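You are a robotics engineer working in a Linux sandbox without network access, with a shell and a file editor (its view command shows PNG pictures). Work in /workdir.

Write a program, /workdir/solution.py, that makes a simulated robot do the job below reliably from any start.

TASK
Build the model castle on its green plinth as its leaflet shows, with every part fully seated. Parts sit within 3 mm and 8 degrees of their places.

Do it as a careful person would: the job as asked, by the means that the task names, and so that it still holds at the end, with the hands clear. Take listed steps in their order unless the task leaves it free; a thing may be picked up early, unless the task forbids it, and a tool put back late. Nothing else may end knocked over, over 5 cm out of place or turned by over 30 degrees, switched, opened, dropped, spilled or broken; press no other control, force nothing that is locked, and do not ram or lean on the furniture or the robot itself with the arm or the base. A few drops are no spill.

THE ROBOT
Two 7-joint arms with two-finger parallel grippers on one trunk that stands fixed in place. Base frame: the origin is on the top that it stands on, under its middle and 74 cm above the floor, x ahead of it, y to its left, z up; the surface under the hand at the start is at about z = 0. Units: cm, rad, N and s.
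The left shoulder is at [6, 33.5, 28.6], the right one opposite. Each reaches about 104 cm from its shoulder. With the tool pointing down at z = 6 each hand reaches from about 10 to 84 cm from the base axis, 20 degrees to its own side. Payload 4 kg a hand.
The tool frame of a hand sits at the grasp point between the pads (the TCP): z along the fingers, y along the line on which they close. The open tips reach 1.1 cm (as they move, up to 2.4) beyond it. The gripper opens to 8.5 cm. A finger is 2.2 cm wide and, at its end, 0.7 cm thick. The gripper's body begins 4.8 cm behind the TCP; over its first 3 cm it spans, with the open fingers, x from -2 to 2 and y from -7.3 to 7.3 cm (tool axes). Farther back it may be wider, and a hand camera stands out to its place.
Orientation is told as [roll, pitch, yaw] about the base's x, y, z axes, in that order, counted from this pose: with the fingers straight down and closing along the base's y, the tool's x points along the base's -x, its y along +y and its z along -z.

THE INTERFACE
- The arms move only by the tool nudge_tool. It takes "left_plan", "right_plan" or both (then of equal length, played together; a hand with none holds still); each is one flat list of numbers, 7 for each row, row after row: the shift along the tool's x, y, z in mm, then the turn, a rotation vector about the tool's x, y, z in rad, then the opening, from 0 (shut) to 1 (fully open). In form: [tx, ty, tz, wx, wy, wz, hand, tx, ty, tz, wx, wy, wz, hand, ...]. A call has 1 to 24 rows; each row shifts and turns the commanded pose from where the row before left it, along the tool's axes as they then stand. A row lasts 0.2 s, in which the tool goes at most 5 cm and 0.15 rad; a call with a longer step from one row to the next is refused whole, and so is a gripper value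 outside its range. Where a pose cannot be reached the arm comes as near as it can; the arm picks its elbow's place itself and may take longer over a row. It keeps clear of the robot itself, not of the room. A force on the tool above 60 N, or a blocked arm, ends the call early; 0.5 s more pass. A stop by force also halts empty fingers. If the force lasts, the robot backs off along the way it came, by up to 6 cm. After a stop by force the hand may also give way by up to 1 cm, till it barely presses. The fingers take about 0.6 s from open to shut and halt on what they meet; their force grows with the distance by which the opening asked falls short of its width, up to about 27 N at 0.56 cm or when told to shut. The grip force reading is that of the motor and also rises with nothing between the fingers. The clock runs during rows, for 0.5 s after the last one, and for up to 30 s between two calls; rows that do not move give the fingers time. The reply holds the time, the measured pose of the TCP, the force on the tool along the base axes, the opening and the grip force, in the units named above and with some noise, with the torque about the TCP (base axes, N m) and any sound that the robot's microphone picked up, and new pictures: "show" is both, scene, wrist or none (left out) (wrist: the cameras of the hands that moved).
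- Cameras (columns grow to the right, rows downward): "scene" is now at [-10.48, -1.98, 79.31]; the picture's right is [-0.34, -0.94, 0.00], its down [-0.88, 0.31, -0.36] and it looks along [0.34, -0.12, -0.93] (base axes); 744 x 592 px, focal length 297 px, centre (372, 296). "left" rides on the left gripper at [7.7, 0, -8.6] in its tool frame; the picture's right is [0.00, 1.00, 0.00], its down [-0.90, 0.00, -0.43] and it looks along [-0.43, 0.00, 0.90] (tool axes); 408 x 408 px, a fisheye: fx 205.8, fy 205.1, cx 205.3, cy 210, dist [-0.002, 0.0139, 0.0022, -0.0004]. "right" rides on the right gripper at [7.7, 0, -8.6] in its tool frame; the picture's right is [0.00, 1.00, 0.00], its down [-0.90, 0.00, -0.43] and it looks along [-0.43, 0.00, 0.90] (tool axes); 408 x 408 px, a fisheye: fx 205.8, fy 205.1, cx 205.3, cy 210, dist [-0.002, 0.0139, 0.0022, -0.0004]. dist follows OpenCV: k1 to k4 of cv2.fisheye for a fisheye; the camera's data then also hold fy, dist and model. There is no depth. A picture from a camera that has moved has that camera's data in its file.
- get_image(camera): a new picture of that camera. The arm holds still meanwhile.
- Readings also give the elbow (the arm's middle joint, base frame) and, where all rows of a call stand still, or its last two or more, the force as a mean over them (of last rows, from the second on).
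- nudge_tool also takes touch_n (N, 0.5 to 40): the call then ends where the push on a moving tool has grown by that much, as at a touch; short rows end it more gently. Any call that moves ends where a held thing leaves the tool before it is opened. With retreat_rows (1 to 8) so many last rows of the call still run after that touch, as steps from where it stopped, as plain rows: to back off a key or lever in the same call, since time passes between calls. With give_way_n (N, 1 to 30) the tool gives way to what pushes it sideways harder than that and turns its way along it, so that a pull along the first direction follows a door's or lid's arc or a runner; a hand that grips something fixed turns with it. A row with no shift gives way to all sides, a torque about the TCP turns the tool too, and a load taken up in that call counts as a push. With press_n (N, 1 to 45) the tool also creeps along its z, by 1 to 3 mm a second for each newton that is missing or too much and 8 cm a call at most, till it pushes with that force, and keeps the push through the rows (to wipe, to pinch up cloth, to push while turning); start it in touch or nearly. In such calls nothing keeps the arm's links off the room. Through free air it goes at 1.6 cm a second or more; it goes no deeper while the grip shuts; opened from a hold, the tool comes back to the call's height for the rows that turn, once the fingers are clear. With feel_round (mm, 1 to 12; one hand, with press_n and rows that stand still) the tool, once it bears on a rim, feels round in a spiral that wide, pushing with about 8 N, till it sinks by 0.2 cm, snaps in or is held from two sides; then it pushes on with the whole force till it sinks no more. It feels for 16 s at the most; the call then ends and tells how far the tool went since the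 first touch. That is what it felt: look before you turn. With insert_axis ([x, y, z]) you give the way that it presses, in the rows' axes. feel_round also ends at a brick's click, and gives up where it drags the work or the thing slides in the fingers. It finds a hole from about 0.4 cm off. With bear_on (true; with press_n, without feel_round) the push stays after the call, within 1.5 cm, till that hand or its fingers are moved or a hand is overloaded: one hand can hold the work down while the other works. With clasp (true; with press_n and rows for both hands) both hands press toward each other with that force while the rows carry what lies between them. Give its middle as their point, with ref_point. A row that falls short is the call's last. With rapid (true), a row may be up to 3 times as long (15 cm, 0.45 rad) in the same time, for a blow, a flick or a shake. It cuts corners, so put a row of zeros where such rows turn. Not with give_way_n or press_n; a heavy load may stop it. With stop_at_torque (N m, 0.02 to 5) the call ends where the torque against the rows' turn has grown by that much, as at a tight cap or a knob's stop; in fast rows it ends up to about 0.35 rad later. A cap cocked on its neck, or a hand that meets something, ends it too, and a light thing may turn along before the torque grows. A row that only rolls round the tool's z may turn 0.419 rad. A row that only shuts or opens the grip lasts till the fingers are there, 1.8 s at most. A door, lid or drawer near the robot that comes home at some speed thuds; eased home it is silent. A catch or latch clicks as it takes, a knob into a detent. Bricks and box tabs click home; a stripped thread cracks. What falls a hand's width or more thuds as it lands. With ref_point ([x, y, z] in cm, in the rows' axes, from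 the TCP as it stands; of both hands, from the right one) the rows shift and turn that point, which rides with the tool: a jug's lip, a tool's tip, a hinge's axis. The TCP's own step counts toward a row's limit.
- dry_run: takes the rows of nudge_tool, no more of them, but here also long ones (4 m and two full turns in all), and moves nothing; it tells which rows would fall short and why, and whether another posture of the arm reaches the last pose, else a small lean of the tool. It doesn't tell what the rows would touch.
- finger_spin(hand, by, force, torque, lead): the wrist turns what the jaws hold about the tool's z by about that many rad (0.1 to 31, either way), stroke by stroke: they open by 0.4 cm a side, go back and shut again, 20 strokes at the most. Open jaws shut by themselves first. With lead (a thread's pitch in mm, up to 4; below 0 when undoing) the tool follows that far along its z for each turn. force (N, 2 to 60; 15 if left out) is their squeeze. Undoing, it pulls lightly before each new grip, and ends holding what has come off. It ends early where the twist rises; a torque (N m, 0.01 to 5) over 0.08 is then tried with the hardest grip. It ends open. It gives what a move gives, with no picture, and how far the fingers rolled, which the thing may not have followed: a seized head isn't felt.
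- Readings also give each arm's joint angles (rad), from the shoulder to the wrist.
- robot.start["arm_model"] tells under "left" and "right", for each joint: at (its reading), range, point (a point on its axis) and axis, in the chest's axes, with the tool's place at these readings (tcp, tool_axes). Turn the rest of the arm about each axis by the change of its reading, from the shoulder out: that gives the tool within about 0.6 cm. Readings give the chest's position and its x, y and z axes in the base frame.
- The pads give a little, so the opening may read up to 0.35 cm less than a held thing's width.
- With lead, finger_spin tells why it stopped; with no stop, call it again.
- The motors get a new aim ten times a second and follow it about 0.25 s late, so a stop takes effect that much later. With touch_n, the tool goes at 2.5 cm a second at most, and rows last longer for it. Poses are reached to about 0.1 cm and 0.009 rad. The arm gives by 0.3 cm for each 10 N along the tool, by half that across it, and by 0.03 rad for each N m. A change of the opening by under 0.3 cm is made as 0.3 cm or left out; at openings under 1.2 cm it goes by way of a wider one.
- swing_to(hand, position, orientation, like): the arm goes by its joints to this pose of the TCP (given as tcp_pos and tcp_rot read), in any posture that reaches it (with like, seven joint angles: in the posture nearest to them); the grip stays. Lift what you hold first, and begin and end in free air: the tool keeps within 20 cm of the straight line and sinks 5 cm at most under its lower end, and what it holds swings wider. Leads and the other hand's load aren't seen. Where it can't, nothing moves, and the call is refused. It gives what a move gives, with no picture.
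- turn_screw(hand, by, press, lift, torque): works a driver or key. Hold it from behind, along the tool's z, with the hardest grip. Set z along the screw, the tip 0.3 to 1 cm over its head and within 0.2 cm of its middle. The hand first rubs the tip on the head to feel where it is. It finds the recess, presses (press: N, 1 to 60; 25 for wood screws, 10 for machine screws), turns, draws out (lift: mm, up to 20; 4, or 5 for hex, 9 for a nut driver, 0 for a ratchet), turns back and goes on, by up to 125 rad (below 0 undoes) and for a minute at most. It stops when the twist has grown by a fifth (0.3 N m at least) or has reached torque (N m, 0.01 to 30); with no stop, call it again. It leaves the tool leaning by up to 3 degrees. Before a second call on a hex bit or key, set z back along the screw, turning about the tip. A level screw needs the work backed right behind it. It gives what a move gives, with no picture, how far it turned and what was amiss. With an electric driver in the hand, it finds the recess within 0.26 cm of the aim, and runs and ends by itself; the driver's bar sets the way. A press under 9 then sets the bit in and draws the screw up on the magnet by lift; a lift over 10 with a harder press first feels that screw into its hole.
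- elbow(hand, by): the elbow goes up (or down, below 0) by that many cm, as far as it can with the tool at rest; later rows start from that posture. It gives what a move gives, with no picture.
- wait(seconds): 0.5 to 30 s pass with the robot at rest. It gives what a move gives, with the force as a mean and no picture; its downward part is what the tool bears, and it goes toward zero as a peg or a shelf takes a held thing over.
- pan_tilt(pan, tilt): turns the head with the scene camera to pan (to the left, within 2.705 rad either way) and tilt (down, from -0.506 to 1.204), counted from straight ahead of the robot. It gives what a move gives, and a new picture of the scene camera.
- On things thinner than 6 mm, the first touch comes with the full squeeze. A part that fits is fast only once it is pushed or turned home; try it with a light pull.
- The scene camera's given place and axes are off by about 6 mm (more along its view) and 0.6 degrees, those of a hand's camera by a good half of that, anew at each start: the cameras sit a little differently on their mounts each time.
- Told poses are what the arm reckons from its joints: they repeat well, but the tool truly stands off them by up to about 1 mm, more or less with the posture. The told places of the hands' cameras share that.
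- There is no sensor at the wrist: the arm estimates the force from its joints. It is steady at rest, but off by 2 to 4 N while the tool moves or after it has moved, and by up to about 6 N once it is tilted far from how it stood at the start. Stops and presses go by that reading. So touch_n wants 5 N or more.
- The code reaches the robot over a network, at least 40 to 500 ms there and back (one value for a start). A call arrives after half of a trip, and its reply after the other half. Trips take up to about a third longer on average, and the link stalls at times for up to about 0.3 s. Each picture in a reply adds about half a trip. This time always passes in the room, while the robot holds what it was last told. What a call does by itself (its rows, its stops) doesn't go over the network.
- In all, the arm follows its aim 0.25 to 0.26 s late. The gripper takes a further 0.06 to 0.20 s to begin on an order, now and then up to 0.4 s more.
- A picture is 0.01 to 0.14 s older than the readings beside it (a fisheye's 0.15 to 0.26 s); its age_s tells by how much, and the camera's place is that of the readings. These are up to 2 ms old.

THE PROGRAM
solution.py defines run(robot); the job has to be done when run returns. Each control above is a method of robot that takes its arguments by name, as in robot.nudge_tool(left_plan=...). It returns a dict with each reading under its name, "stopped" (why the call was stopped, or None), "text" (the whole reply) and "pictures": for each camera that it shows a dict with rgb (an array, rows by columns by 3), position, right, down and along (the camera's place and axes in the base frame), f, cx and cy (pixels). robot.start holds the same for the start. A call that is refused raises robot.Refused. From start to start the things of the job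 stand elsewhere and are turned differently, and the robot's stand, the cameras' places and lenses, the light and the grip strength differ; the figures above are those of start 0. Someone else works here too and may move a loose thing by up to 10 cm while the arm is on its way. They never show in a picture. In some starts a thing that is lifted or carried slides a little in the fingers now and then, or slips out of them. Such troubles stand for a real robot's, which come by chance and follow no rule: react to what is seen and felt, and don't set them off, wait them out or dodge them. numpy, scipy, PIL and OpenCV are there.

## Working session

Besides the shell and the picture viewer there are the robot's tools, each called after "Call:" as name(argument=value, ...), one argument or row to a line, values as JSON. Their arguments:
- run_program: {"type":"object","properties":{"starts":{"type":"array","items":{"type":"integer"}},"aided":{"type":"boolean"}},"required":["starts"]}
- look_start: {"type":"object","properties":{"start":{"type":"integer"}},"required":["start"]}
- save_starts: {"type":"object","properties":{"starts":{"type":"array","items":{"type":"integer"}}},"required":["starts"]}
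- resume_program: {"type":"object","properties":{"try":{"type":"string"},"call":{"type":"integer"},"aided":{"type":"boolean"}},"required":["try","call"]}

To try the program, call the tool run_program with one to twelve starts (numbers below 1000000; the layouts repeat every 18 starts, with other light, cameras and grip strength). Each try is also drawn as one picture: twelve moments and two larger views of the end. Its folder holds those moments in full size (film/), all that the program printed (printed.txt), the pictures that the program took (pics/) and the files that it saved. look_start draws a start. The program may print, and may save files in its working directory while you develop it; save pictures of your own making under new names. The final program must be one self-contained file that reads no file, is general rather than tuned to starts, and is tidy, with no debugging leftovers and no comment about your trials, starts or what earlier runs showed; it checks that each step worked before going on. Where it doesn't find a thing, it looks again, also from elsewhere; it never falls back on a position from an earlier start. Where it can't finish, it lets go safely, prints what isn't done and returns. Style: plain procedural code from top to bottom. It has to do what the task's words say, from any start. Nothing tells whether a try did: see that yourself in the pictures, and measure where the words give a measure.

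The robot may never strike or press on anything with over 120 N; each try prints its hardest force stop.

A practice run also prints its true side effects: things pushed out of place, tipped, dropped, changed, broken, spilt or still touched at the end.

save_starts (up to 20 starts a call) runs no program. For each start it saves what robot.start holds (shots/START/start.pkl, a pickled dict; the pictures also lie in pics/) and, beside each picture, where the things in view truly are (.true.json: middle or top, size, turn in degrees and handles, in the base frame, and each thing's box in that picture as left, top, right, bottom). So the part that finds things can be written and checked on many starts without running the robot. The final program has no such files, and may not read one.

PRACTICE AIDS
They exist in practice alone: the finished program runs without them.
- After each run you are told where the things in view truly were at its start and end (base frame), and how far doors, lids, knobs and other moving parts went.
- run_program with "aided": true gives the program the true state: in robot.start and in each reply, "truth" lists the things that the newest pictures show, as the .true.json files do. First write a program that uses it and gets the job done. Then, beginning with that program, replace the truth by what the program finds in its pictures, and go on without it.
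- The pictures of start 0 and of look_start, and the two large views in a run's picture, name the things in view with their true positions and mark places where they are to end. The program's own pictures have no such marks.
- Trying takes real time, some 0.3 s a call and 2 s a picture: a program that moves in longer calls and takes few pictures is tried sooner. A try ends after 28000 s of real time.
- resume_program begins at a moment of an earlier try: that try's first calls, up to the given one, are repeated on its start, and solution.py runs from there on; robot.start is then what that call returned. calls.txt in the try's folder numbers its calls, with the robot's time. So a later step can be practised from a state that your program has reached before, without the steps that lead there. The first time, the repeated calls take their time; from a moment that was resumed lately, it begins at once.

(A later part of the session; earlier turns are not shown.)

```bash
cd /workdir && cat src/00_head.py src/10_shapes.py src/40_arm.py
```

```text
"""Builds the model castle on its plinth, step by step as the leaflet shows.

Lengths are in cm, angles in rad, poses are 4 x 4 matrices in the base frame.
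"""
from collections import Counter
from contextlib import suppress
from functools import cache
from itertools import islice, product
from types import SimpleNamespace as Record

import cv2
import numpy as np
from scipy import ndimage
from scipy.optimize import LinearConstraint, linprog, milp
from scipy.spatial import cKDTree
from scipy.spatial.transform import Rotation

HANDS = ("left", "right")
OTHER = {"left": "right", "right": "left"}
SIDE = {"left": 1, "right": -1}
UP = np.array([0.0, 0.0, 1.0])

S = Record()  # the robot and all that is known about the room


class Trouble(Exception):
    """A step did not go as planned."""


# ---------------------------------------------------------------- poses

def shift(x=0.0, y=0.0, z=0.0):
    pose = np.eye(4)
    pose[:3, 3] = x, y, z
    return pose


def turn(x=0.0, y=0.0, z=0.0):
    pose = np.eye(4)
    pose[:3, :3] = cv2.Rodrigues(np.array([x, y, z], float))[0]
    return pose


def frame(x_axis, y_axis, z_axis, origin):
    pose = np.eye(4)
    pose[:3] = np.array([x_axis, y_axis, z_axis, origin]).T
    return pose


def inv(pose):
    return frame(*pose[:3, :3], -pose[:3, 3] @ pose[:3, :3])


def apply(pose, points):
    return np.asarray(points, float) @ pose[:3, :3].T + pose[:3, 3]


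def rotvec(pose):
    return Rotation.from_matrix(pose[:3, :3]).as_rotvec()


def norm(vectors):
    return np.linalg.norm(vectors, axis=-1)


def unit(vectors):
    return vectors / (norm(vectors)[..., None] + 1e-12)


def wrap(angle, period=2 * np.pi):
    return (angle + period / 2) % period - period / 2


def swing(a, b):
    """The rotation vector of the shortest turn from direction a to direction b."""
    axis = np.cross(a, b)
    if norm(axis) < 1e-6 and a @ b < 0:
        axis = np.cross(a, [0.6, 0.7, 0.4]) * 1e-6
    return unit(axis) * np.arctan2(norm(axis), a @ b)


def turned(pose, vector):
    """The pose turned about its own origin by a rotation vector in base axes."""
    return shift(*pose[:3, 3]) @ turn(*vector) @ shift(*-pose[:3, 3]) @ pose


def pointing_down(position, yaw=0.0):
    return shift(*position) @ turn(z=yaw) @ turn(y=np.pi)


# ---------------------------------------------------------------- shapes
# A shape is made of solids that are added or cut away in turn. Its origin is the middle of its
# underside. A solid is a square or round column, given by its levels: (z, length, width).

VOXEL = 0.1


def column(*levels, at=(0, 0), round=False, cut=False, pose=np.eye(4)):
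    return Record(levels=np.array(levels, float), pose=shift(*at) @ pose, round=round, cut=cut)


def block(length, width, bottom, top, **options):
    return column((bottom, length, width), (top, length, width), **options)


def drum(*levels, **options):
    return column(*[(z, diameter, diameter) for z, diameter in levels], round=True, **options)


def merlons(places, length, width, bottom, rows=(0,), height=0.6):
    return [block(length, width, bottom, bottom + height, at=(x, y)) for x in places for y in rows]


def inside(solids, points):
    result = np.zeros(points.shape[:-1], bool)
    for solid in solids:
        x, y, z = np.moveaxis(apply(inv(solid.pose), points), -1, 0)
        heights, lengths, widths = solid.levels.T
        u, v = 2 * x / np.interp(z, heights, lengths), 2 * y / np.interp(z, heights, widths)
        within = np.hypot(u, v) if solid.round else np.maximum(abs(u), abs(v))
        result[(within < 1) & (z > heights[0]) & (z < heights[-1])] = not solid.cut
    return result


def sharp_edges(solids, step):
    """Points along the real edges of a shape, with each edge's direction and its way out."""
    ends = []
    for solid in solids:
        if solid.round:
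            angles = np.linspace(0, 2 * np.pi, max(8, int(np.pi * solid.levels[:, 1].max() / step)) + 1)
            outline = np.c_[np.cos(angles), np.sin(angles)] / (1 + np.cos(angles[1] / 2)) * 2
        else:
            outline = np.array([(1, 1), (-1, 1), (-1, -1), (1, -1), (1, 1)])
        rings = [apply(solid.pose, np.c_[outline * size / 2, np.full(len(outline), z)]) for z, *size in solid.levels]
        ends += [pair for ring in rings for pair in zip(ring, ring[1:])]
        if not solid.round:
            ends += [pair for low, high in zip(rings, rings[1:]) for pair in zip(low[1:], high[1:])]
    points, along = [], []
    for a, b in ends:
        if norm(b - a) > 0.12:
            count = max(1, round(norm(b - a) / step))
            points += [a + (b - a) * (k + 0.5) / count for k in range(count)]
            along += [unit(b - a)] * count
    points, along = np.array(points), np.array(along)
    across = unit(np.cross(along, [0.31, 0.52, 0.8]))
    angles = np.linspace(0, 2 * np.pi, 24, endpoint=False)[:, None, None]
    probes = np.cos(angles) * across + np.sin(angles) * np.cross(along, across)
    filled = inside(solids, points + 0.08 * probes)
    share, out = filled.mean(0), -unit((probes * filled[..., None]).sum(0))
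    real = (share > 0.05) & (share < 0.95) & (abs(share - 0.5) > 0.07)
    real[[pair[1] for pair in cKDTree(points).query_pairs(0.03)]] = False
    return points[real], along[real], out[real]


def round_sides(solids, step):
    """Heights on the round solids that stand on the shape's axis, with radius and its slope."""
    sides = []
    for solid in solids:
        if solid.round and not solid.cut and np.allclose(solid.pose, np.eye(4)):
            for (z0, d0, _), (z1, d1, _) in zip(solid.levels, solid.levels[1:]):
                count = round((z1 - z0) / step)
                sides += [(z0 + (z1 - z0) * s, (d0 + (d1 - d0) * s) / 2, (d1 - d0) / (z1 - z0) / 2)
                          for s in (np.arange(count) + 0.5) / max(count, 1)]
    return np.array(sides).reshape(-1, 3)


def make_shape(solids, step=0.3, colour=None, **facts):
    corners = np.vstack([apply(s.pose, [(length / 2 * x, width / 2 * y, z) for x in (-1, 1) for y in (-1, 1)])
                         for s in solids if not s.cut for z, length, width in s.levels])
    bounds = np.c_[corners.min(0), corners.max(0)]
    cells = np.stack(np.meshgrid(*[np.arange(a - VOXEL / 2, b + VOXEL, VOXEL) for a, b in bounds], indexing="ij"), -1)
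    voxels = inside(solids, cells.astype(np.float32))
    surface = cells[voxels & ~ndimage.binary_erosion(voxels)]
    skin = surface[np.unique(np.round(surface / 0.4), axis=0, return_index=True)[1]]
    edges = sharp_edges(solids, step)
    return Record(solids=solids, bounds=bounds, middle=bounds.mean(1), voxels=voxels, edges=edges,
                  sides=round_sides(solids, step), skin=np.vstack([skin, edges[0]]), colour=colour, **facts)


def wall(length, count):
    merlon = length / (2 * count - 1)
    return [block(length - 0.3, 1.2, 0, 0.6), block(length, 1.2, 0.6, 4.0),
            *merlons(np.linspace(merlon - length, length - merlon, count) / 2, merlon, 1.2, 4.0)]


def boss(bottom, **options):
    return drum((bottom, 3.1), (bottom + 0.65, 3.1), (bottom + 0.8, 2.8), **options)


ROUND = 24  # the turns that stand for a round part's symmetry
BOARD_MIDDLE, BOARD_SIZE, BOARD_TOP = np.array([0.0, 3.0]), np.array([76.0, 31.0]), 0.9
TABLE_SIZE = np.array([122.0, 84.0])
SHELF_FRONT, SHELF_UNDERSIDE = 20.5, 65.5  # a wall shelf hangs over the table behind the plinth
PLINTH_TOP, POCKET_DEPTH = 2.2, 0.6

PLINTH = make_shape([
    block(23, 15, -1.3, 0),
    block(16.88, 1.28, -0.6, 0, at=(0, 5.1), cut=True), block(4.08, 4.08, -0.6, 0, at=(0, 1.2), cut=True),
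    block(11.08, 1.68, -0.6, 0, at=(0, -3.6), cut=True),
    *[block(1.28, 4.88, -0.6, 0, at=(x, 1.6), cut=True) for x in (-8, 8)],
    *[boss(0, at=(x, -3.6)) for x in (-8, 8)]], step=0.4)

LEAFLET = make_shape([block(42, 0.1, 0, 30.2)], step=1.0)
LEAFLET_LEAN, LEAFLET_FOOT = 0.523, 0.42

# The ways in which a part can rest, as turns from upright.
UPRIGHT, ON_FACE, ON_END, ON_HEAD = np.eye(4), turn(x=np.pi / 2), turn(y=np.pi / 2), turn(x=np.pi)
X, Y, Z = range(3)

# turns: how many times a part looks the same in a full turn; pinches: axes and widths to hold it by.
SHAPES = {
    "short wall": make_shape(
        wall(5.1, 4), colour="grey", turns=2,
        rests=(UPRIGHT, ON_FACE, ON_END, ON_HEAD), pinches=((Y, 1.2), (X, 5.1), (Z, 4.6))),
    "long wall": make_shape(
        wall(17.1, 10), colour="grey", turns=2, rests=(UPRIGHT, ON_FACE, ON_HEAD), pinches=((Y, 1.2), (Z, 4.6))),
    "keep": make_shape(
        [block(4, 4, 0, 7.4), column((7.4, 3, 3), (8.05, 3, 3), (8.2, 2.7, 2.7)),
         *[block(0.4, 0.1, 4.65, 6.15, cut=True, pose=turn(z=k * np.pi / 2) @ shift(y=1.95)) for k in range(4)]],
        colour="grey", turns=4, rests=(UPRIGHT, ON_FACE, ON_HEAD), pinches=((Y, 4.0),)),
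    "gate": make_shape(
        [block(11, 1.6, 0, 6), *merlons((-5.17, -3.9, 3.9, 5.17), 0.66, 1.6, 6),
         block(3.3, 1.6, 0, 2.55, cut=True), block(4.3, 0.5, 0, 6, cut=True),
         drum((-0.8, 3.3), (0.8, 3.3), cut=True, pose=shift(z=2.55) @ turn(x=np.pi / 2))],
        colour="grey", turns=2, rests=(UPRIGHT, ON_FACE), pinches=((Y, 1.6), (Z, 6.6))),
    "portcullis": make_shape(
        [block(4.2, 0.4, 0, 7.3), *[block(0.35, 0.4, 0, 0.5, at=(x, 0), cut=True) for x in np.arange(-2.5, 3) * 0.65]],
        colour="black", turns=2, rests=(UPRIGHT, ON_FACE), pinches=((Y, 0.4), (X, 4.2))),
    "gatehouse top": make_shape(
        [block(6.2, 2.6, 0, 2.5), *merlons(np.linspace(-2.77, 2.77, 5), 0.66, 0.5, 2.5, rows=(-1.05, 1.05)),
         block(6.2, 1.7, 0, 0.8, cut=True), block(4.3, 0.5, 0.8, 2.2, cut=True)],
        colour="white", turns=2, rests=(UPRIGHT, ON_FACE, ON_END, ON_HEAD), pinches=((X, 6.2), (Y, 2.6), (Z, 3.1))),
    "tower foot": make_shape(
        [drum((0, 4.4), (3.6, 4.4)), boss(3.6), drum((0, 3.16), (3, 3.16), cut=True)],
        colour="grey", turns=ROUND, rests=(UPRIGHT, ON_FACE, ON_HEAD), pinches=((Y, 4.4),)),
    "turret": make_shape(
        [drum((0, 4.4), (2.8, 4.4), (3.2, 5), (3.6, 5)), boss(3.6), drum((0, 3.16), (3, 3.16), cut=True)],
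        colour="white", turns=ROUND, rests=(UPRIGHT, ON_FACE, ON_HEAD), pinches=((Y, 5.0), (Y, 4.4))),
    "roof": make_shape(
        [drum((0, 4.8), (1, 4.8), (4.2, 0.1)), drum((0, 3.16), (0.9, 3.16), cut=True)],
        colour="blue", turns=ROUND, rests=(UPRIGHT, turn(x=2.2)), pinches=((Y, 4.8),)),
    "battlement": make_shape(
        [block(4.6, 4.6, 0, 1.3), *merlons((-1.97, -0.66, 0.66, 1.97), 0.66, 0.66, 1.3, rows=(-1.97, 1.97)),
         *merlons((-1.97, 1.97), 0.66, 0.66, 1.3, rows=(-0.66, 0.66)), drum((1.3, 1.2), (2.7, 1.2)),
         drum((1.2, 0.6), (2.7, 0.6), cut=True), block(3.1, 3.1, 0, 0.8, cut=True)],
        colour="white", turns=4, rests=(UPRIGHT, ON_FACE, turn(x=2.75)), pinches=((Y, 4.6),)),
    "flag": make_shape(
        [drum((0, 0.5), (5.3, 0.5)),
         column((0.2, 1.4, 0.1), (2.15, 0.05, 0.1), pose=shift(z=4.3) @ turn(y=np.pi / 2))],
        step=0.2, colour="red", turns=1, rests=(UPRIGHT, ON_FACE, inv(ON_FACE)), pinches=((Y, 0.5), (X, 0.5))),
}

# Parts that can't stand alone begin in holders.
HOLDERS = {"portcullis": make_shape([block(3.2, 1.6, 0, 1.3)]), "flag": make_shape([block(2.2, 2.2, 0, 1.5)])}

# The leaflet's steps in their order: the part, the earlier step that it goes on (None for the plinth),
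# where its underside sits on that, and how far it slides into or over it.
STEPS = [
    ("short wall", None, shift(-8, 1.6, -0.6) @ turn(z=np.pi / 2), 0.6),
    ("short wall", None, shift(8, 1.6, -0.6) @ turn(z=np.pi / 2), 0.6),
    ("long wall", None, shift(0, 5.1, -0.6), 0.6),
    ("keep", None, shift(0, 1.2, -0.6), 0.6),
    ("gate", None, shift(0, -3.6, -0.6), 0.6),
    ("portcullis", 4, shift(), 6.0),
    ("gatehouse top", 4, shift(z=5.2), 2.1),
    ("tower foot", None, shift(-8, -3.6, 0), 0.8),
    ("tower foot", None, shift(8, -3.6, 0), 0.8),
    ("turret", 7, shift(z=3.6), 0.8),
    ("turret", 8, shift(z=3.6), 0.8),
    ("roof", 9, shift(z=3.6), 0.8),
    ("roof", 10, shift(z=3.6), 0.8),
    ("battlement", 3, shift(z=7.4), 0.8),
    ("flag", 13, shift(z=1.2), 1.5),
]
# ---------------------------------------------------------------- the arms and what they must miss

FULL_OPENING = 8.5
ARM_RADIUS = 5.0
JOINT_MARGIN = 0.08
SAG = 2.5  # how far a carried part may slide down in the fingers
CORNERS = np.array(list(product((0, 1), repeat=3)))
BOX_EDGES = np.array([p for p in product(np.linspace(0, 1, 8), repeat=3) if sum(c in (0, 1) for c in p) >= 2])
HAND_POINTS = np.array([(9, 0, -12), (9, 0, -8), (0, 6, -6), (0, -6, -6), (0, 4, 1), (0, -4, 1)])
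HOME_JOINTS = np.array([0.55, 0.15, 0.0, 1.85, 0.0, 1.14, 0.0])  # elbow up, tool down, roll in mid-range
PARKED_JOINTS = np.array([0.0, -0.25, 0.0, 1.2, 0.0, 1.7, 0.0])  # high over the other arm's way


def arm_pose(hand, joints):
    """The tool's pose, and a point and the axis of each joint."""
    model, pose = S.arm_model[hand], shift(*S.chest)
    points, axes = [], []
    for axis, point, at, angle in zip(model["axis"], model["point"], model["at"], joints):
        points.append(pose[:3, :3] @ point + pose[:3, 3])
        axes.append(pose[:3, :3] @ axis)
        step = turn(*axis * (angle - at))
        step[:3, 3] = point - step[:3, :3] @ point
        pose = pose @ step
    return pose @ frame(*model["tool_axes"], model["tcp"]), np.array(points), np.array(axes)


def follow(hand, joints, path):
    """The postures in which the arm follows a path of tool poses; None where it cannot."""
    low, high = S.arm_model[hand]["range"].T
    low, high = np.minimum(low + JOINT_MARGIN, joints - 0.01), np.maximum(high - JOINT_MARGIN, joints + 0.01)
    low[[3, 5]] = np.minimum(0.25, joints[[3, 5]] - 0.01)  # elbow and wrist never straighten
    high[2] = min(high[2], max(1.8, abs(joints[2]) + 0.2))  # nor does the upper arm wind up
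    low[2] = -high[2]
    postures = []
    for goal in path:
        for _ in range(6):
            pose, points, axes = arm_pose(hand, joints)
            spin = cv2.Rodrigues(goal[:3, :3] @ pose[:3, :3].T)[0].ravel()
            error = np.r_[(goal[:3, 3] - pose[:3, 3]) / 30, spin]
            if norm(error) < 0.004:
                break
            rates = np.vstack([np.cross(axes, pose[:3, 3] - points).T / 30, axes.T])
            joints = joints + rates.T @ np.linalg.solve(rates @ rates.T + 1e-3 * np.eye(6), error)
        if norm(error) > 0.01 or (joints < low).any() or (joints > high).any():
            return None
        postures.append(Record(joints=joints, pose=goal, points=points))
    return postures


def tip_reach(width):
    """How far the finger tips stand beyond the TCP at an opening."""
    return np.sqrt(5.715 ** 2 - (width / 2 - 0.49) ** 2) - 3.25


def hand_boxes(width, wider=None):
    """The hand as boxes (x, y and z ranges, tool frame); the fingers sweep from width to wider."""
    wider = wider or width
    near, far, tip, short = width / 2, wider / 2, tip_reach(width), tip_reach(wider)
    finger = [[(-1.1, 1.1), (near, far + 0.7), (short - 3.75, tip)],
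< truncated lines 334-341 >
... body)


def box_points(boxes, step):
    """Points on the faces of boxes."""
    points = []
    for box in boxes:
        grid = np.stack(np.meshgrid(*[np.linspace(a, b, int((b - a) / step) + 2) for a, b in box]), -1)
        grid = grid.reshape(-1, 3)
        points.append(grid[((grid == box[:, 0]) | (grid == box[:, 1])).any(1)])
    return np.vstack(points)


def box_gap(boxes, pose, points):
    """The least distance from the points to boxes that ride with a pose; below 0 inside."""
    local = apply(inv(pose), points)
    local = local[((local > boxes[:, :, 0].min(0) - 3) & (local < boxes[:, :, 1].max(0) + 3)).all(1)]
    if not len(local):
        return 3.0
    out = np.maximum(boxes[:, None, :, 0] - local, local - boxes[:, None, :, 1])
    return (norm(np.maximum(out, 0)) + np.minimum(out.max(2), 0)).min()


def ground(points, inset=0.0):
    """The height of the table, the board or the plinth under points, with their edges drawn in by inset."""
    local = apply(inv(S.plinth), points)[..., :2]
    on_plinth = (abs(local) < PLINTH.bounds[:2, 1] - inset).all(-1)
    on_board = (abs(local - BOARD_MIDDLE) < BOARD_SIZE / 2 - inset).all(-1)
    return np.select([on_plinth, on_board], [PLINTH_TOP, BOARD_TOP])


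def ground_gap(boxes, pose):
    """How far boxes that ride with a pose stay above the table and the board."""
    points = apply(pose, (boxes[:, None, :, 0] + BOX_EDGES * np.diff(boxes)[:, None, :, 0]).reshape(-1, 3))
    return (points[:, 2] - ground(points)).min()


def link_balls(points, pose):
    """Middles of the balls that stand for upper arm, forearm and wrist."""
    ends = [points[1], points[3], points[5], apply(pose, [0, 0, -19])]
    return np.vstack([np.linspace(a, b, n)[1:] for a, b, n in zip(ends, ends[1:], (12, 9, 4))])


def arm_points(hand, posture=None, bare=False):
    """Points on an arm, its hand and what that holds."""
    if posture is None:
        posture = Record(pose=tool(hand), points=arm_pose(hand, joints_of(hand))[1])
    around = unit(np.vstack([CORNERS - 0.5, np.eye(3), -np.eye(3)])) * ARM_RADIUS
    links = (link_balls(posture.points, posture.pose)[:, None] + around).reshape(-1, 3)
    points = [links, apply(posture.pose, box_points(hand_boxes(opening(hand)), 0.7))]
    if S.held[hand] and not bare:
        points.append(apply(posture.pose @ S.held[hand].in_hand, S.held[hand].shape.skin))
    return np.vstack(points)


def robot_points():
    """Points on the trunk and on the columns under the shoulders."""
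    angles = np.linspace(0, 2 * np.pi, 30, endpoint=False)
    ring = np.c_[np.cos(angles), np.sin(angles), 0 * angles]
    points = [ring * (4.8 if z < 20 else 5.9) + (6, y, z) for y in (-33, 33) for z in np.arange(0, 35, 1.0)]
    points += [ring * 4.6 + (0, 0, z) for z in np.arange(0, 6, 1.0)]
    points += [ring * 2.2 + (-z / 6, 0, z) for z in np.arange(6, 80, 2.0)]
    return np.vstack(points + [box_points(np.array([[(-12, 8.5), (-2.6, 2.6), (5, 10.5)]]), 1.0)])


def room_points(without=()):
    """Points on everything that stands on the table."""
    things = [p for p in S.parts + S.holders if p.pose is not None and not any(p is q for q in (*without, *S.held.values()))]
    clamps = box_points(np.array([[(-12.4, 12.4), (-8.4, 8.4), (-0.7, -0.6)]]), 1.0)
    plinth = apply(S.plinth, np.vstack([PLINTH.skin[PLINTH.skin[:, 2] > -0.5], clamps]))
    leaflet = apply(S.leaflet, LEAFLET.skin)
    stand = [leaflet[abs(LEAFLET.skin[:, 0]) > 20.7] * (1, 1, share) for share in np.arange(0, 1, 0.1)]
    return np.vstack([S.robot_points, plinth, leaflet, *stand, *[apply(p.pose, p.shape.skin) for p in things]])


def wall_gap(points):
    """How far points stay from the shelf, and inside the table's right and far edges, where walls rise."""
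    u, v, _ = apply(inv(S.table), points).T
    shelf = np.hypot(np.maximum(SHELF_FRONT - v, 0), np.maximum(SHELF_UNDERSIDE - points[:, 2], 0))
    return min(TABLE_SIZE[0] / 2 - u.max(), TABLE_SIZE[1] / 2 - v.max(), shelf.min())


def links_gap(postures, tree):
    balls = np.vstack([link_balls(p.points, p.pose) for p in postures])
    own_shoulder = norm(balls - postures[0].points[1]) < 13
    return min(tree.query(balls[~own_shoulder])[0].min(), wall_gap(balls) - 1, balls[:, 2].min() - 2) - ARM_RADIUS


def links_clear(postures, tree, start=None):
    """Whether an arm keeps a margin in its postures; at first no more than it has at the start."""
    first = min(links_gap([start], tree) - 0.1, 0.5) if start else 0.5
    return links_gap(postures[:3], tree) > first and links_gap(postures[3:] or postures[-1:], tree) > 0.5


def path_clear(hand, poses, points, margin, sag):
    """Whether a hand and its load, even if that sags, keep a margin; at first no more than they begin with."""
    boxes, load = hand_boxes(opening(hand)), S.held[hand]

    def gap(pose):
        bodies = [(boxes, pose)]
        if load:
            bodies += [(load.shape.bounds[None], shift(z=-drop) @ pose @ load.in_hand) for drop in {0, sag}]
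        return min(wall_gap(apply(pose, HAND_POINTS)) - 2, *[min(box_gap(*body, points), ground_gap(*body)) for body in bodies])

    start = min(gap(poses[0]), margin) - 0.05
    for k, (a, b) in enumerate(zip(poses, poses[1:])):
        need = start if k < 2 else margin
        if min(gap(b), gap(shift(*(a[:3, 3] - b[:3, 3]) / 2) @ b)) < need:
            return False
    return True


# ---------------------------------------------------------------- moving

def line(start, goal, extra_turns=0, step=4.0, least=1):
    """Poses along a straight move; the roll about the tool's z may go the long way round."""
    lean = swing(start[:3, 2], goal[:3, 2])
    rest = inv(turn(*lean) @ start) @ goal
    roll = np.arctan2(rest[1, 0], rest[0, 0]) + 2 * np.pi * extra_turns
    way = goal[:3, 3] - start[:3, 3]
    count = max(least, int(np.ceil(max(norm(way) / step, np.hypot(norm(lean), roll) / 0.135))))
    return [shift(*way * s) @ turned(start, lean * s) @ turn(z=roll * s) for s in np.arange(1, count + 1) / count]


def upright(pose, position):
    """The tool set straight down at a position, with the roll that it has in a pose."""
    return shift(*position - pose[:3, 3]) @ turned(pose, swing(pose[:3, 2], -UP))


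def retreats(hand, start):
    """Poses to which a hand can back out of a tight spot."""
    return [start @ shift(z=-9), shift(y=SIDE[hand] * 12) @ start]


def routes(hand, start, goal):
    """Ways from one pose in free air to another, the plain ones first."""
    a, b, hub = start[:3, 3], goal[:3, 3], home(hand).pose[:3, 3]
    over = [[p + UP * max(z - p[2], 0) for p in (a, b)] for z in (20, 27, 35)]
    plans = [([], [])]
    plans += [([shift(*p - a) @ start], [shift(*q - b) @ goal]) for p, q in over]
    plans += [([upright(start, hub)], [upright(goal, hub)])]
    plans += [([shift(*p - a) @ start, upright(start, hub)], [upright(goal, hub), shift(*q - b) @ goal])
              for p, q in over[::2]]
    plans += [([back], []) for back in retreats(hand, start)]
    for before, after in plans:
        stops = [start, *before, *after, goal]
        for extra in (0, 1, -1):
            path = []
            for k, (p, q) in enumerate(zip(stops, stops[1:])):
                if not np.allclose(p, q) or k == len(before):
                    path += line(p, q, extra if k == len(before) else 0)
            yield path


def posture_at(hand, joints):
    pose, points, _ = arm_pose(hand, joints)
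    return Record(joints=joints, pose=pose, points=points)


def swivel(posture):
    """How far an arm's elbow has drifted round the line from shoulder to wrist, from straight up."""
    shoulder, elbow, wrist = posture.points[1::2]
    return norm(swing(*unit(np.cross(wrist - shoulder, [UP, elbow - shoulder]))))


def home(hand):
    return posture_at(hand, HOME_JOINTS)


def reach(hand, goal, tree=None, then=()):
    """The posture in which an arm that sets out from home has its tool at the goal and can go on, or None."""
    start = home(hand)
    for extra in (0, 1, -1):
        way = line(start.pose, goal, extra)[::-3][::-1]
        postures = follow(hand, start.joints, [*way, *then])
        if postures:
            return postures[len(way) - 1] if tree is None or links_clear(postures[len(way) - 1:], tree) else None
    return None


def obstacles(hand, without=()):
    """Points on all that an arm has to miss."""
    return np.vstack([room_points(without), arm_points(OTHER[hand])])


def paced(postures):
    """A path through postures in rows so short that the arm has no cause to pick another place for its elbow."""
    return [pose for a, b in zip(postures, postures[1:])
            for pose in line(a.pose, b.pose, least=int(abs(b.joints - a.joints).max() / 0.18) + 1)]


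def find_route(hand, goal, then=(), margin=1.5, tidy=True):
    """A clear path to the goal from which the arm can go on through the poses of then."""
    points = obstacles(hand)
    tree, now = cKDTree(points), posture_at(hand, joints_of(hand))
    now.pose = S.command[hand]
    for path in routes(hand, now.pose, goal):
        postures = follow(hand, now.joints, [*path, *then])
        if not postures or tidy and swivel(postures[-1]) > 0.6 or not links_clear(postures, tree, now):
            continue
        if path_clear(hand, [now.pose, *path], points, margin, SAG if tidy else 0):
            return paced([now, *postures[:len(path)]])
    return None


def tool(hand):
    """The measured pose of a tool."""
    pose = shift(*S.reading[hand + "_tcp_pos"])
    pose[:3, :3] = Rotation.from_euler("xyz", S.reading[hand + "_tcp_rot"]).as_matrix()
    return pose @ turn(y=np.pi)


def joints_of(hand):
    return np.array(S.reading[hand + "_joint angles"], float)


def opening(hand):
    return min(S.reading[hand + "_grip_width"], FULL_OPENING)


def order(control, **arguments):
    """Calls one of the robot's controls, keeps its readings and makes sure that the hands still hold their parts."""
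    try:
        S.reading = getattr(S.robot, control)(**arguments)
    except S.robot.Refused as refusal:
        raise Trouble(f"{control} was refused: {refusal}") from None
    if "left the tool" in str(S.reading["stopped"]):
        S.reading = {**S.robot.wait(seconds=1), "stopped": S.reading["stopped"]}  # the fingers are still closing
    for hand, part in S.held.items():
        if part and opening(hand) < 0.08:
            S.held[hand] = None
            if not holder_of(part):
                lose(part, tool(hand)[:3, 3])
            raise Trouble(f"the {part.name} has slipped out of the {hand} hand")


def play(hand, path, width=None, **options):
    """Sends a path as rows; returns False if the robot ended it early."""
    if width is not None:
        S.grip[hand] = float(np.clip(width / FULL_OPENING, 0, 1))
    for first in range(0, len(path), 24):
        rows = []
        for pose in path[first:first + 24]:
            step = inv(S.command[hand]) @ pose
            rows += [*step[:3, 3] * 10, *rotvec(step), S.grip[hand]]
            S.command[hand] = pose
        order("nudge_tool", **{hand + "_plan": [round(float(v), 6) for v in rows]}, **options)
        ended = S.reading["stopped"] or "out of reach" in S.reading["text"]
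        lag = inv(S.command[hand]) @ tool(hand)
        share = 1 if ended or options or norm(lag[:3, 3]) > 0.25 else 0.5  # small lags are mostly play in the joints
        S.command[hand] = S.command[hand] @ shift(*lag[:3, 3] * share) @ turn(*rotvec(lag) * share)
        if ended:
            S.disturbed |= bool(S.reading["stopped"] and not options)
            return False
    return True


def move(hand, goal, width=None, step=4.0):
    """A straight move that is expected to meet nothing."""
    if not play(hand, line(S.command[hand], goal, step=step), width):
        raise Trouble(f"the {hand} hand did not get there: {S.reading['stopped'] or 'out of reach'}")


def raise_elbow(hand):
    """Undoes the drift of an elbow, with the tool at rest, if there is room for that."""
    way = [posture_at(hand, joints_of(hand))]
    for _ in range(40):
        pose, points, axes = arm_pose(hand, way[-1].joints)
        spare = np.linalg.svd(np.vstack([np.cross(axes, pose[:3, 3] - points).T, axes.T]))[2][-1]
        way.append(max((posture_at(hand, way[-1].joints + step * spare) for step in (0.08, -0.08)), key=lambda p: p.points[3, 2]))
    if swivel(way[0]) > 0.3 and abs(way[-1].joints[2]) < abs(way[0].joints[2]):
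        if links_clear(way[::2], cKDTree(obstacles(hand)), way[0]):
            dbg('elbow', hand, joints_of(hand))
            order("elbow", hand=hand, by=30)
            S.command[hand] = tool(hand)


def go_home(hand):
    """Brings an arm back to the posture that all plans start from, or as near to that as it safely can."""
    goal, start = home(hand).pose, S.command[hand]
    higher = [shift(z=z - start[2, 3]) @ start for z in (30, 22) if z > start[2, 3] + 1]
    for stop in (goal, upright(start, goal[:3, 3]), *higher, *retreats(hand, start)):
        path = find_route(hand, stop, tidy=False)
        if path and play(hand, path):
            break
    raise_elbow(hand)
    points, now = obstacles(hand), joints_of(hand)
    for joints in (HOME_JOINTS, PARKED_JOINTS) if abs(now - HOME_JOINTS).max() > 0.15 else ():
        way = [posture_at(hand, between) for between in np.linspace(now, joints, 12)]
        if links_clear(way, cKDTree(points), way[0]) and path_clear(hand, [p.pose for p in way], points, 2.9, SAG):
            angles = Rotation.from_matrix((way[-1].pose @ turn(y=-np.pi))[:3, :3]).as_euler("xyz")
            dbg('swing', hand, joints_of(hand), joints)
            with suppress(Trouble):
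                order("swing_to", hand=hand, position=way[-1].pose[:3, 3].tolist(), orientation=angles.tolist(), like=joints.tolist())
            S.command[hand] = tool(hand)
            return


def travel(hand, goal, then=(), margin=1.5):
    """Goes to a pose in free air, round whatever is in the way; a pose that it can't get to is noted."""
    raise_elbow(hand)
    path = find_route(hand, goal, then, margin)
    if path is None:
        go_home(hand)
        path = find_route(hand, goal, then, margin, tidy=False)
    if path is None or not play(hand, path):
        if path is None or not S.reading["stopped"]:
            S.dead_ends.append((hand, goal))
        raise Trouble(f"the {hand} hand did not get there: {path and S.reading['stopped'] or 'no way'}")


def dead_end(hand, pose):
    """Whether a hand has failed at about this pose before."""
    return any(hand == failed and norm(pose[:2, 3] - tried[:2, 3]) < 2.5 and norm(rotvec(inv(tried) @ pose)) < 0.2
               for failed, tried in S.dead_ends)


def set_fingers(hand, width):
    play(hand, [S.command[hand]], width)


def park(hand):
    """Takes a hand out of the other's way."""
    goal = posture_at(hand, PARKED_JOINTS).pose
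    if norm(tool(hand)[:3, 3] - goal[:3, 3]) > 2:
        travel(hand, goal)
```

```bash
cd /workdir && cat src/90_main.py src/50_looking.py
```

```text
# ---------------------------------------------------------------- the job

def begin(robot):
    """Takes over the robot and what it tells of itself."""
    S.robot, S.reading = robot, robot.start
    S.arm_model = {hand: {key: np.array(value) for key, value in robot.start["arm_model"][hand].items()}
                   for hand in HANDS}
    S.chest, S.robot_points = np.array(robot.start["chest position"]), robot_points()
    S.command = {hand: tool(hand) for hand in HANDS}
    S.camera_place = {hand: apply(inv(tool(hand)), robot.start["pictures"][hand]["position"]) for hand in HANDS}
    S.grip, S.held = dict.fromkeys(HANDS, 1.0), dict.fromkeys(HANDS)
    S.mount = {camera: np.eye(4) for camera in (*HANDS, "scene")}
    S.wood, S.parts, S.holders, S.built, S.dead_ends = {}, [], [], {}, []
    S.disturbed = False  # whether something has happened that may have upset the castle


def survey():
    """Finds the plinth and the leaflet, calibrates the cameras and gives views of the whole table."""
    for pans in ((0.3, -0.3), (0.0, 0.7, -0.7), (0.15, -0.15)):
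        views = overview(pans)
        S.table = S.plinth = find_plinth(views)
        if S.plinth is not None:
            break
        for hand in HANDS:
            move(hand, shift(-4, SIDE[hand] * 4) @ S.command[hand])
    else:
        raise Trouble("the plinth was not found")
    S.leaflet = find_leaflet(views)
    close = []
    for hand in HANDS:
        park(OTHER[hand])
        close += view_plinth(hand)
    views = view_table()
    park("left")
    views += overview((0.3, -0.3))
    S.plinth = find_plinth(close)
    calibrate(close + views)
    S.table = S.plinth
    measure_wood(close + views)
    S.leaflet = find_leaflet(views)
    return close + views


def take_stock(views):
    """Finds all the parts of the kit."""
    S.parts = [Record(name=name, shape=SHAPES[name], pose=None, last_seen=None, searches=0) for name, *_ in STEPS]
    S.holders = [Record(shape=HOLDERS[p.name], pose=None, part=p) for p in S.parts if p.name in HOLDERS]
    found = find_parts(Counter(p.name for p in S.parts), views, S.table[:2, 3] - (32, 56), (66, 112))
    adopt(S.parts, found, views)
    dbg('stock', [round(f.rating, 2) for f in found])


def fetch(step):
    """Takes up a part for a step."""
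    choices = [p for p in loose_parts() if p.name == STEPS[step][0] and p.pose is not None]
    plans = [(part, plan_pick(part, step)) for part in choices]
    plans = [(part, pick) for part, pick in plans if pick]
    if not plans:
        S.dead_ends = []
        for part in choices:
            inspect(hand_near(centre(part)), part)
        raise Trouble(f"no {STEPS[step][0]} can be reached")
    part, pick = min(plans, key=lambda plan: plan[1].cost)
    inspect(pick.hand, part)
    if to_look_for(step):
        return
    pick = plan_pick(part, step, pick.hand) if part.pose is not None else None
    if pick is None:
        raise Trouble(f"the {part.name} can't be taken")
    dbg('pick', pick.hand, pick.action, pick.width, pick.cost, pick.margin, slant(pick.pose), slant(part.pose @ pick.spin @ pick.pose))
    take(part, pick)


def bring_on(hand, step):
    """Does the best thing that can be done with the part in a hand; one that keeps failing is gripped anew."""
    part = S.held[hand]
    regrip = part.failures >= (5 if part.name in HOLDERS else 2)
    for action, test in ways_on(part, step)[1]:
        how = None if action == "place" and regrip else test(hand, part.grip)
        if how is not None:
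            dbg('action', action)
            if action == "place":
                return insert(hand, part, step, how)
            return set_down(hand, part, how) if action == "set down" else hand_over(hand, part, *how)
    dbg('action', 'aside')
    return lay_aside(hand)


def steps_left():
    return [step for step in range(len(STEPS)) if step not in S.built]


def to_look_for(step):
    """A lost part that is worth a search now, or None; one that a step needs is worth more searches."""
    needed = not any(p.name == STEPS[step][0] and p.pose is not None for p in loose_parts())
    return next((p for p in loose_parts() if p.pose is None and p.searches < (5 if needed and p.name == STEPS[step][0] else 2)), None)


def work_on(step):
    """Does the next thing that a step of the leaflet needs."""
    hand, lost = next((hand for hand in HANDS if S.held[hand]), None), to_look_for(step)
    if S.disturbed:
        check_castle(OTHER[hand or "left"], S.built)
    elif hand and S.held[hand].name != STEPS[step][0]:
        lay_aside(hand)
    elif hand:
        bring_on(hand, step)
    elif lost:
        find_lost(lost, step)
    else:
        fetch(step)
    if not steps_left():
        check_castle(hand, S.built)


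def build():
    """Carries out the leaflet's steps in their order, trying again where something goes wrong."""
    tries, told = Counter(), set()
    while steps_left() and tries[steps_left()[0]] < 30:
        step = steps_left()[0]
        if not tries[step]:
            dbg('STEP', step, STEPS[step][0])
            S.dead_ends = []
        tries[step] += 1
        try:
            work_on(step)
        except Trouble as trouble:
            if (step, str(trouble)) not in told:
                told.add((step, str(trouble)))
                print(f"{STEPS[step][0]}: {trouble}")
            with suppress(Trouble):
                recover()


def clear_away():
    """Puts down what a hand still holds and takes the hands away from the castle."""
    for hand in HANDS * 2:
        with suppress(Trouble):
            recover()
            if S.held[hand]:
                lay_aside(hand)
            park(hand)


def run(robot):
    for shape in SHAPES.values():
        shape.templates, shape.grips = list(templates(shape)), grips(shape)
    begin(robot)
    try:
        take_stock(survey())
    except Trouble as trouble:
        print(f"Nothing is built: {trouble}")
        return
    build()
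    clear_away()
    print("Not done: " + ", ".join(STEPS[step][0] for step in steps_left()) if steps_left() else "The castle is built.")


# ---------------------------------------------------------------- looking

CLEAR_VIEW = 0.23  # from the tool's z to the middle of what a hand's camera sees beside the fingers
FIXED_BOXES = np.array([[(2, 10), (29, 37), (0, 33)], [(2, 10), (-37, -29), (0, 33)],
                        [(-12, 8.5), (-2.6, 2.6), (5, 10.5)], [(-4, 4), (-4, 4), (0, 5)]])


def arm_blockers(hand, own_camera):
    """An arm as boxes that block a camera's view."""
    boxes = hand_boxes(opening(hand))
    points = arm_pose(hand, joints_of(hand))[1]
    ends = [points[1], points[3], points[5], apply(tool(hand), [0, 0, -19])]
    links = [(np.array([[(-4.5, 4.5), (-4.5, 4.5), (-4, norm(b - a) + 4)]]), shift(*a) @ turn(*swing(UP, unit(b - a))))
             for a, b in zip(ends, ends[1:])]
    return [(boxes[:-2], tool(hand)), links[0]] if own_camera else [(boxes, tool(hand)), *links]


def photograph(camera):
    """A new view, which knows what of the robot stood in its way."""
    view = make_view(S.robot.get_image(camera=camera)["pictures"][camera], camera)
    view.blockers = [(FIXED_BOXES, np.eye(4))] + [b for hand in HANDS for b in arm_blockers(hand, hand == camera)]
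    return view


def overview(pans):
    """Views of the head camera."""
    views = []
    for pan in pans:
        order("pan_tilt", pan=pan, tilt=1.2)
        views.append(photograph("scene"))
    return views


def look_from(hand, eye, target, rolls=np.arange(12) * np.pi / 6):
    """Takes a hand's camera to eye, turned to target; gives its view, or None if it can't get there."""
    raise_elbow(hand)
    aim = turn(*swing(-UP, unit(target - eye)))
    goals = [aim @ pointing_down((0, 0, 0), roll) @ turn(y=CLEAR_VIEW) for roll in rolls]
    goals = [shift(*eye - apply(goal, S.camera_place[hand])) @ goal for goal in goals]
    points, boxes = obstacles(hand), hand_boxes(opening(hand))
    tree = cKDTree(points)
    for goal in sorted(goals, key=lambda goal: norm(rotvec(inv(S.command[hand]) @ goal))):
        if min(box_gap(boxes, goal, points), ground_gap(boxes, goal)) > 2.9 and reach(hand, goal, tree):
            start, path = S.command[hand], find_route(hand, goal)
            if path and play(hand, path):
                view = photograph(hand)
                view.way_back = [start, *path][-2::-1]
                return view
    return None


def find_plinth(views):
    """The plinth's rough pose: where its outline best fits the green in the views; None if nowhere."""
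    spots = np.stack(np.meshgrid(np.arange(0, 70, 0.4), np.arange(-55, 55, 0.4), PLINTH_TOP, indexing="ij"), -1)
    flat = spots.reshape(-1, 3)
    seen = np.array([unblocked(view, flat) for view in views])
    green = np.array([tints(sample(view.smooth, project(view, flat)))[:, 1] > 0.25 for view in views])
    votes = (((green - 0.5) * seen).sum(0) / (seen.sum(0) + 0.1)).reshape(spots.shape[:2])
    around = np.stack(np.meshgrid(*[np.arange(-42, 43) * 0.4] * 2, 0, indexing="ij"), -1)[:, :, 0]
    best = Record(score=0.3, pose=None)
    for yaw in np.arange(-0.6, 0.61, 0.03) - np.pi / 2:
        beyond = (abs(apply(turn(z=-yaw), around)[..., :2]) - PLINTH.bounds[:2, 1]).max(-1)
        pattern = np.where(beyond < 0, 1.0, np.where(beyond < 2, -1.0, 0.0))
        scores = cv2.filter2D(votes, -1, pattern).ravel() * 2 / abs(pattern).sum()
        if scores.max() > best.score:
            best = Record(score=scores.max(), pose=shift(*flat[scores.argmax()]) @ turn(z=yaw))
    return best.pose


def find_leaflet(views):
    """The leaflet's pose; it leans on its stand somewhere behind the board."""
    spread, from_head = (2, 2, 0.003, 0.0003, 0.0003, 0.05), [view for view in views if view.camera == "scene"]
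    leaning = S.plinth @ shift(z=LEAFLET_FOOT - PLINTH_TOP) @ turn(x=-LEAFLET_LEAN)
    starts = [shift(*S.plinth[:3, :2] @ (u, v)) @ leaning for u in np.arange(-9, 10, 3) for v in (20, 23, 26)]
    rough = max((fit_pose(LEAFLET, start, from_head, spread, (10, 10, 6, 4)) for start in starts), key=lambda fit: fit.support)
    fits = [fit_pose(LEAFLET, shift(x) @ rough.pose, views, spread, (8, 5, 4, 3, 2)) for x in (-1.5, -0.7, 0, 0.7)]
    return max(fits, key=lambda fit: fit.support).pose


def on_table(u, v, z):
    """A point given to the right of the table's middle, behind it and over it."""
    return apply(S.table, (u, v, z - PLINTH_TOP))


def view_plinth(hand):
    """Views of the plinth from three sides."""
    views = [look_from(hand, on_table(7 * np.sin(roll), -6 * np.cos(roll), 23), S.plinth[:3, 3], (roll,))
             for roll in SIDE[hand] * np.array([0.3, 1.7, 3.1])]
    return [view for view in views if view]


def view_table(offset=0.0, height=26.0):
    """Views from a grid over the table, each from the hand that can get there."""
    across, back = np.arange(-49, 50, 14) + offset, np.arange(-24, 25, 12) + offset / 2
    spots = [on_table(u, v, 0) for k, u in enumerate(across) for v in back[::1 if k % 2 else -1]]
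    views = []
    for hand, reach_over, slant in (("left", 0, 0), ("right", 30, 0), ("right", 0, 1), ("left", 30, 0), ("left", 0, 1)):
        park(OTHER[hand])
        for spot in [p for p in spots if SIDE[hand] * p[1] > -reach_over]:
            away = spot - (6, SIDE[hand] * 33, 0)
            if slant and norm(away) > 25:
                continue
            eye = spot + UP * height + slant * 14 * unit(away + (8, 0, 0))
            view = look_from(hand, eye, spot)
            if view:
                views.append(view)
                spots = [p for p in spots if p is not spot]
    return views
```

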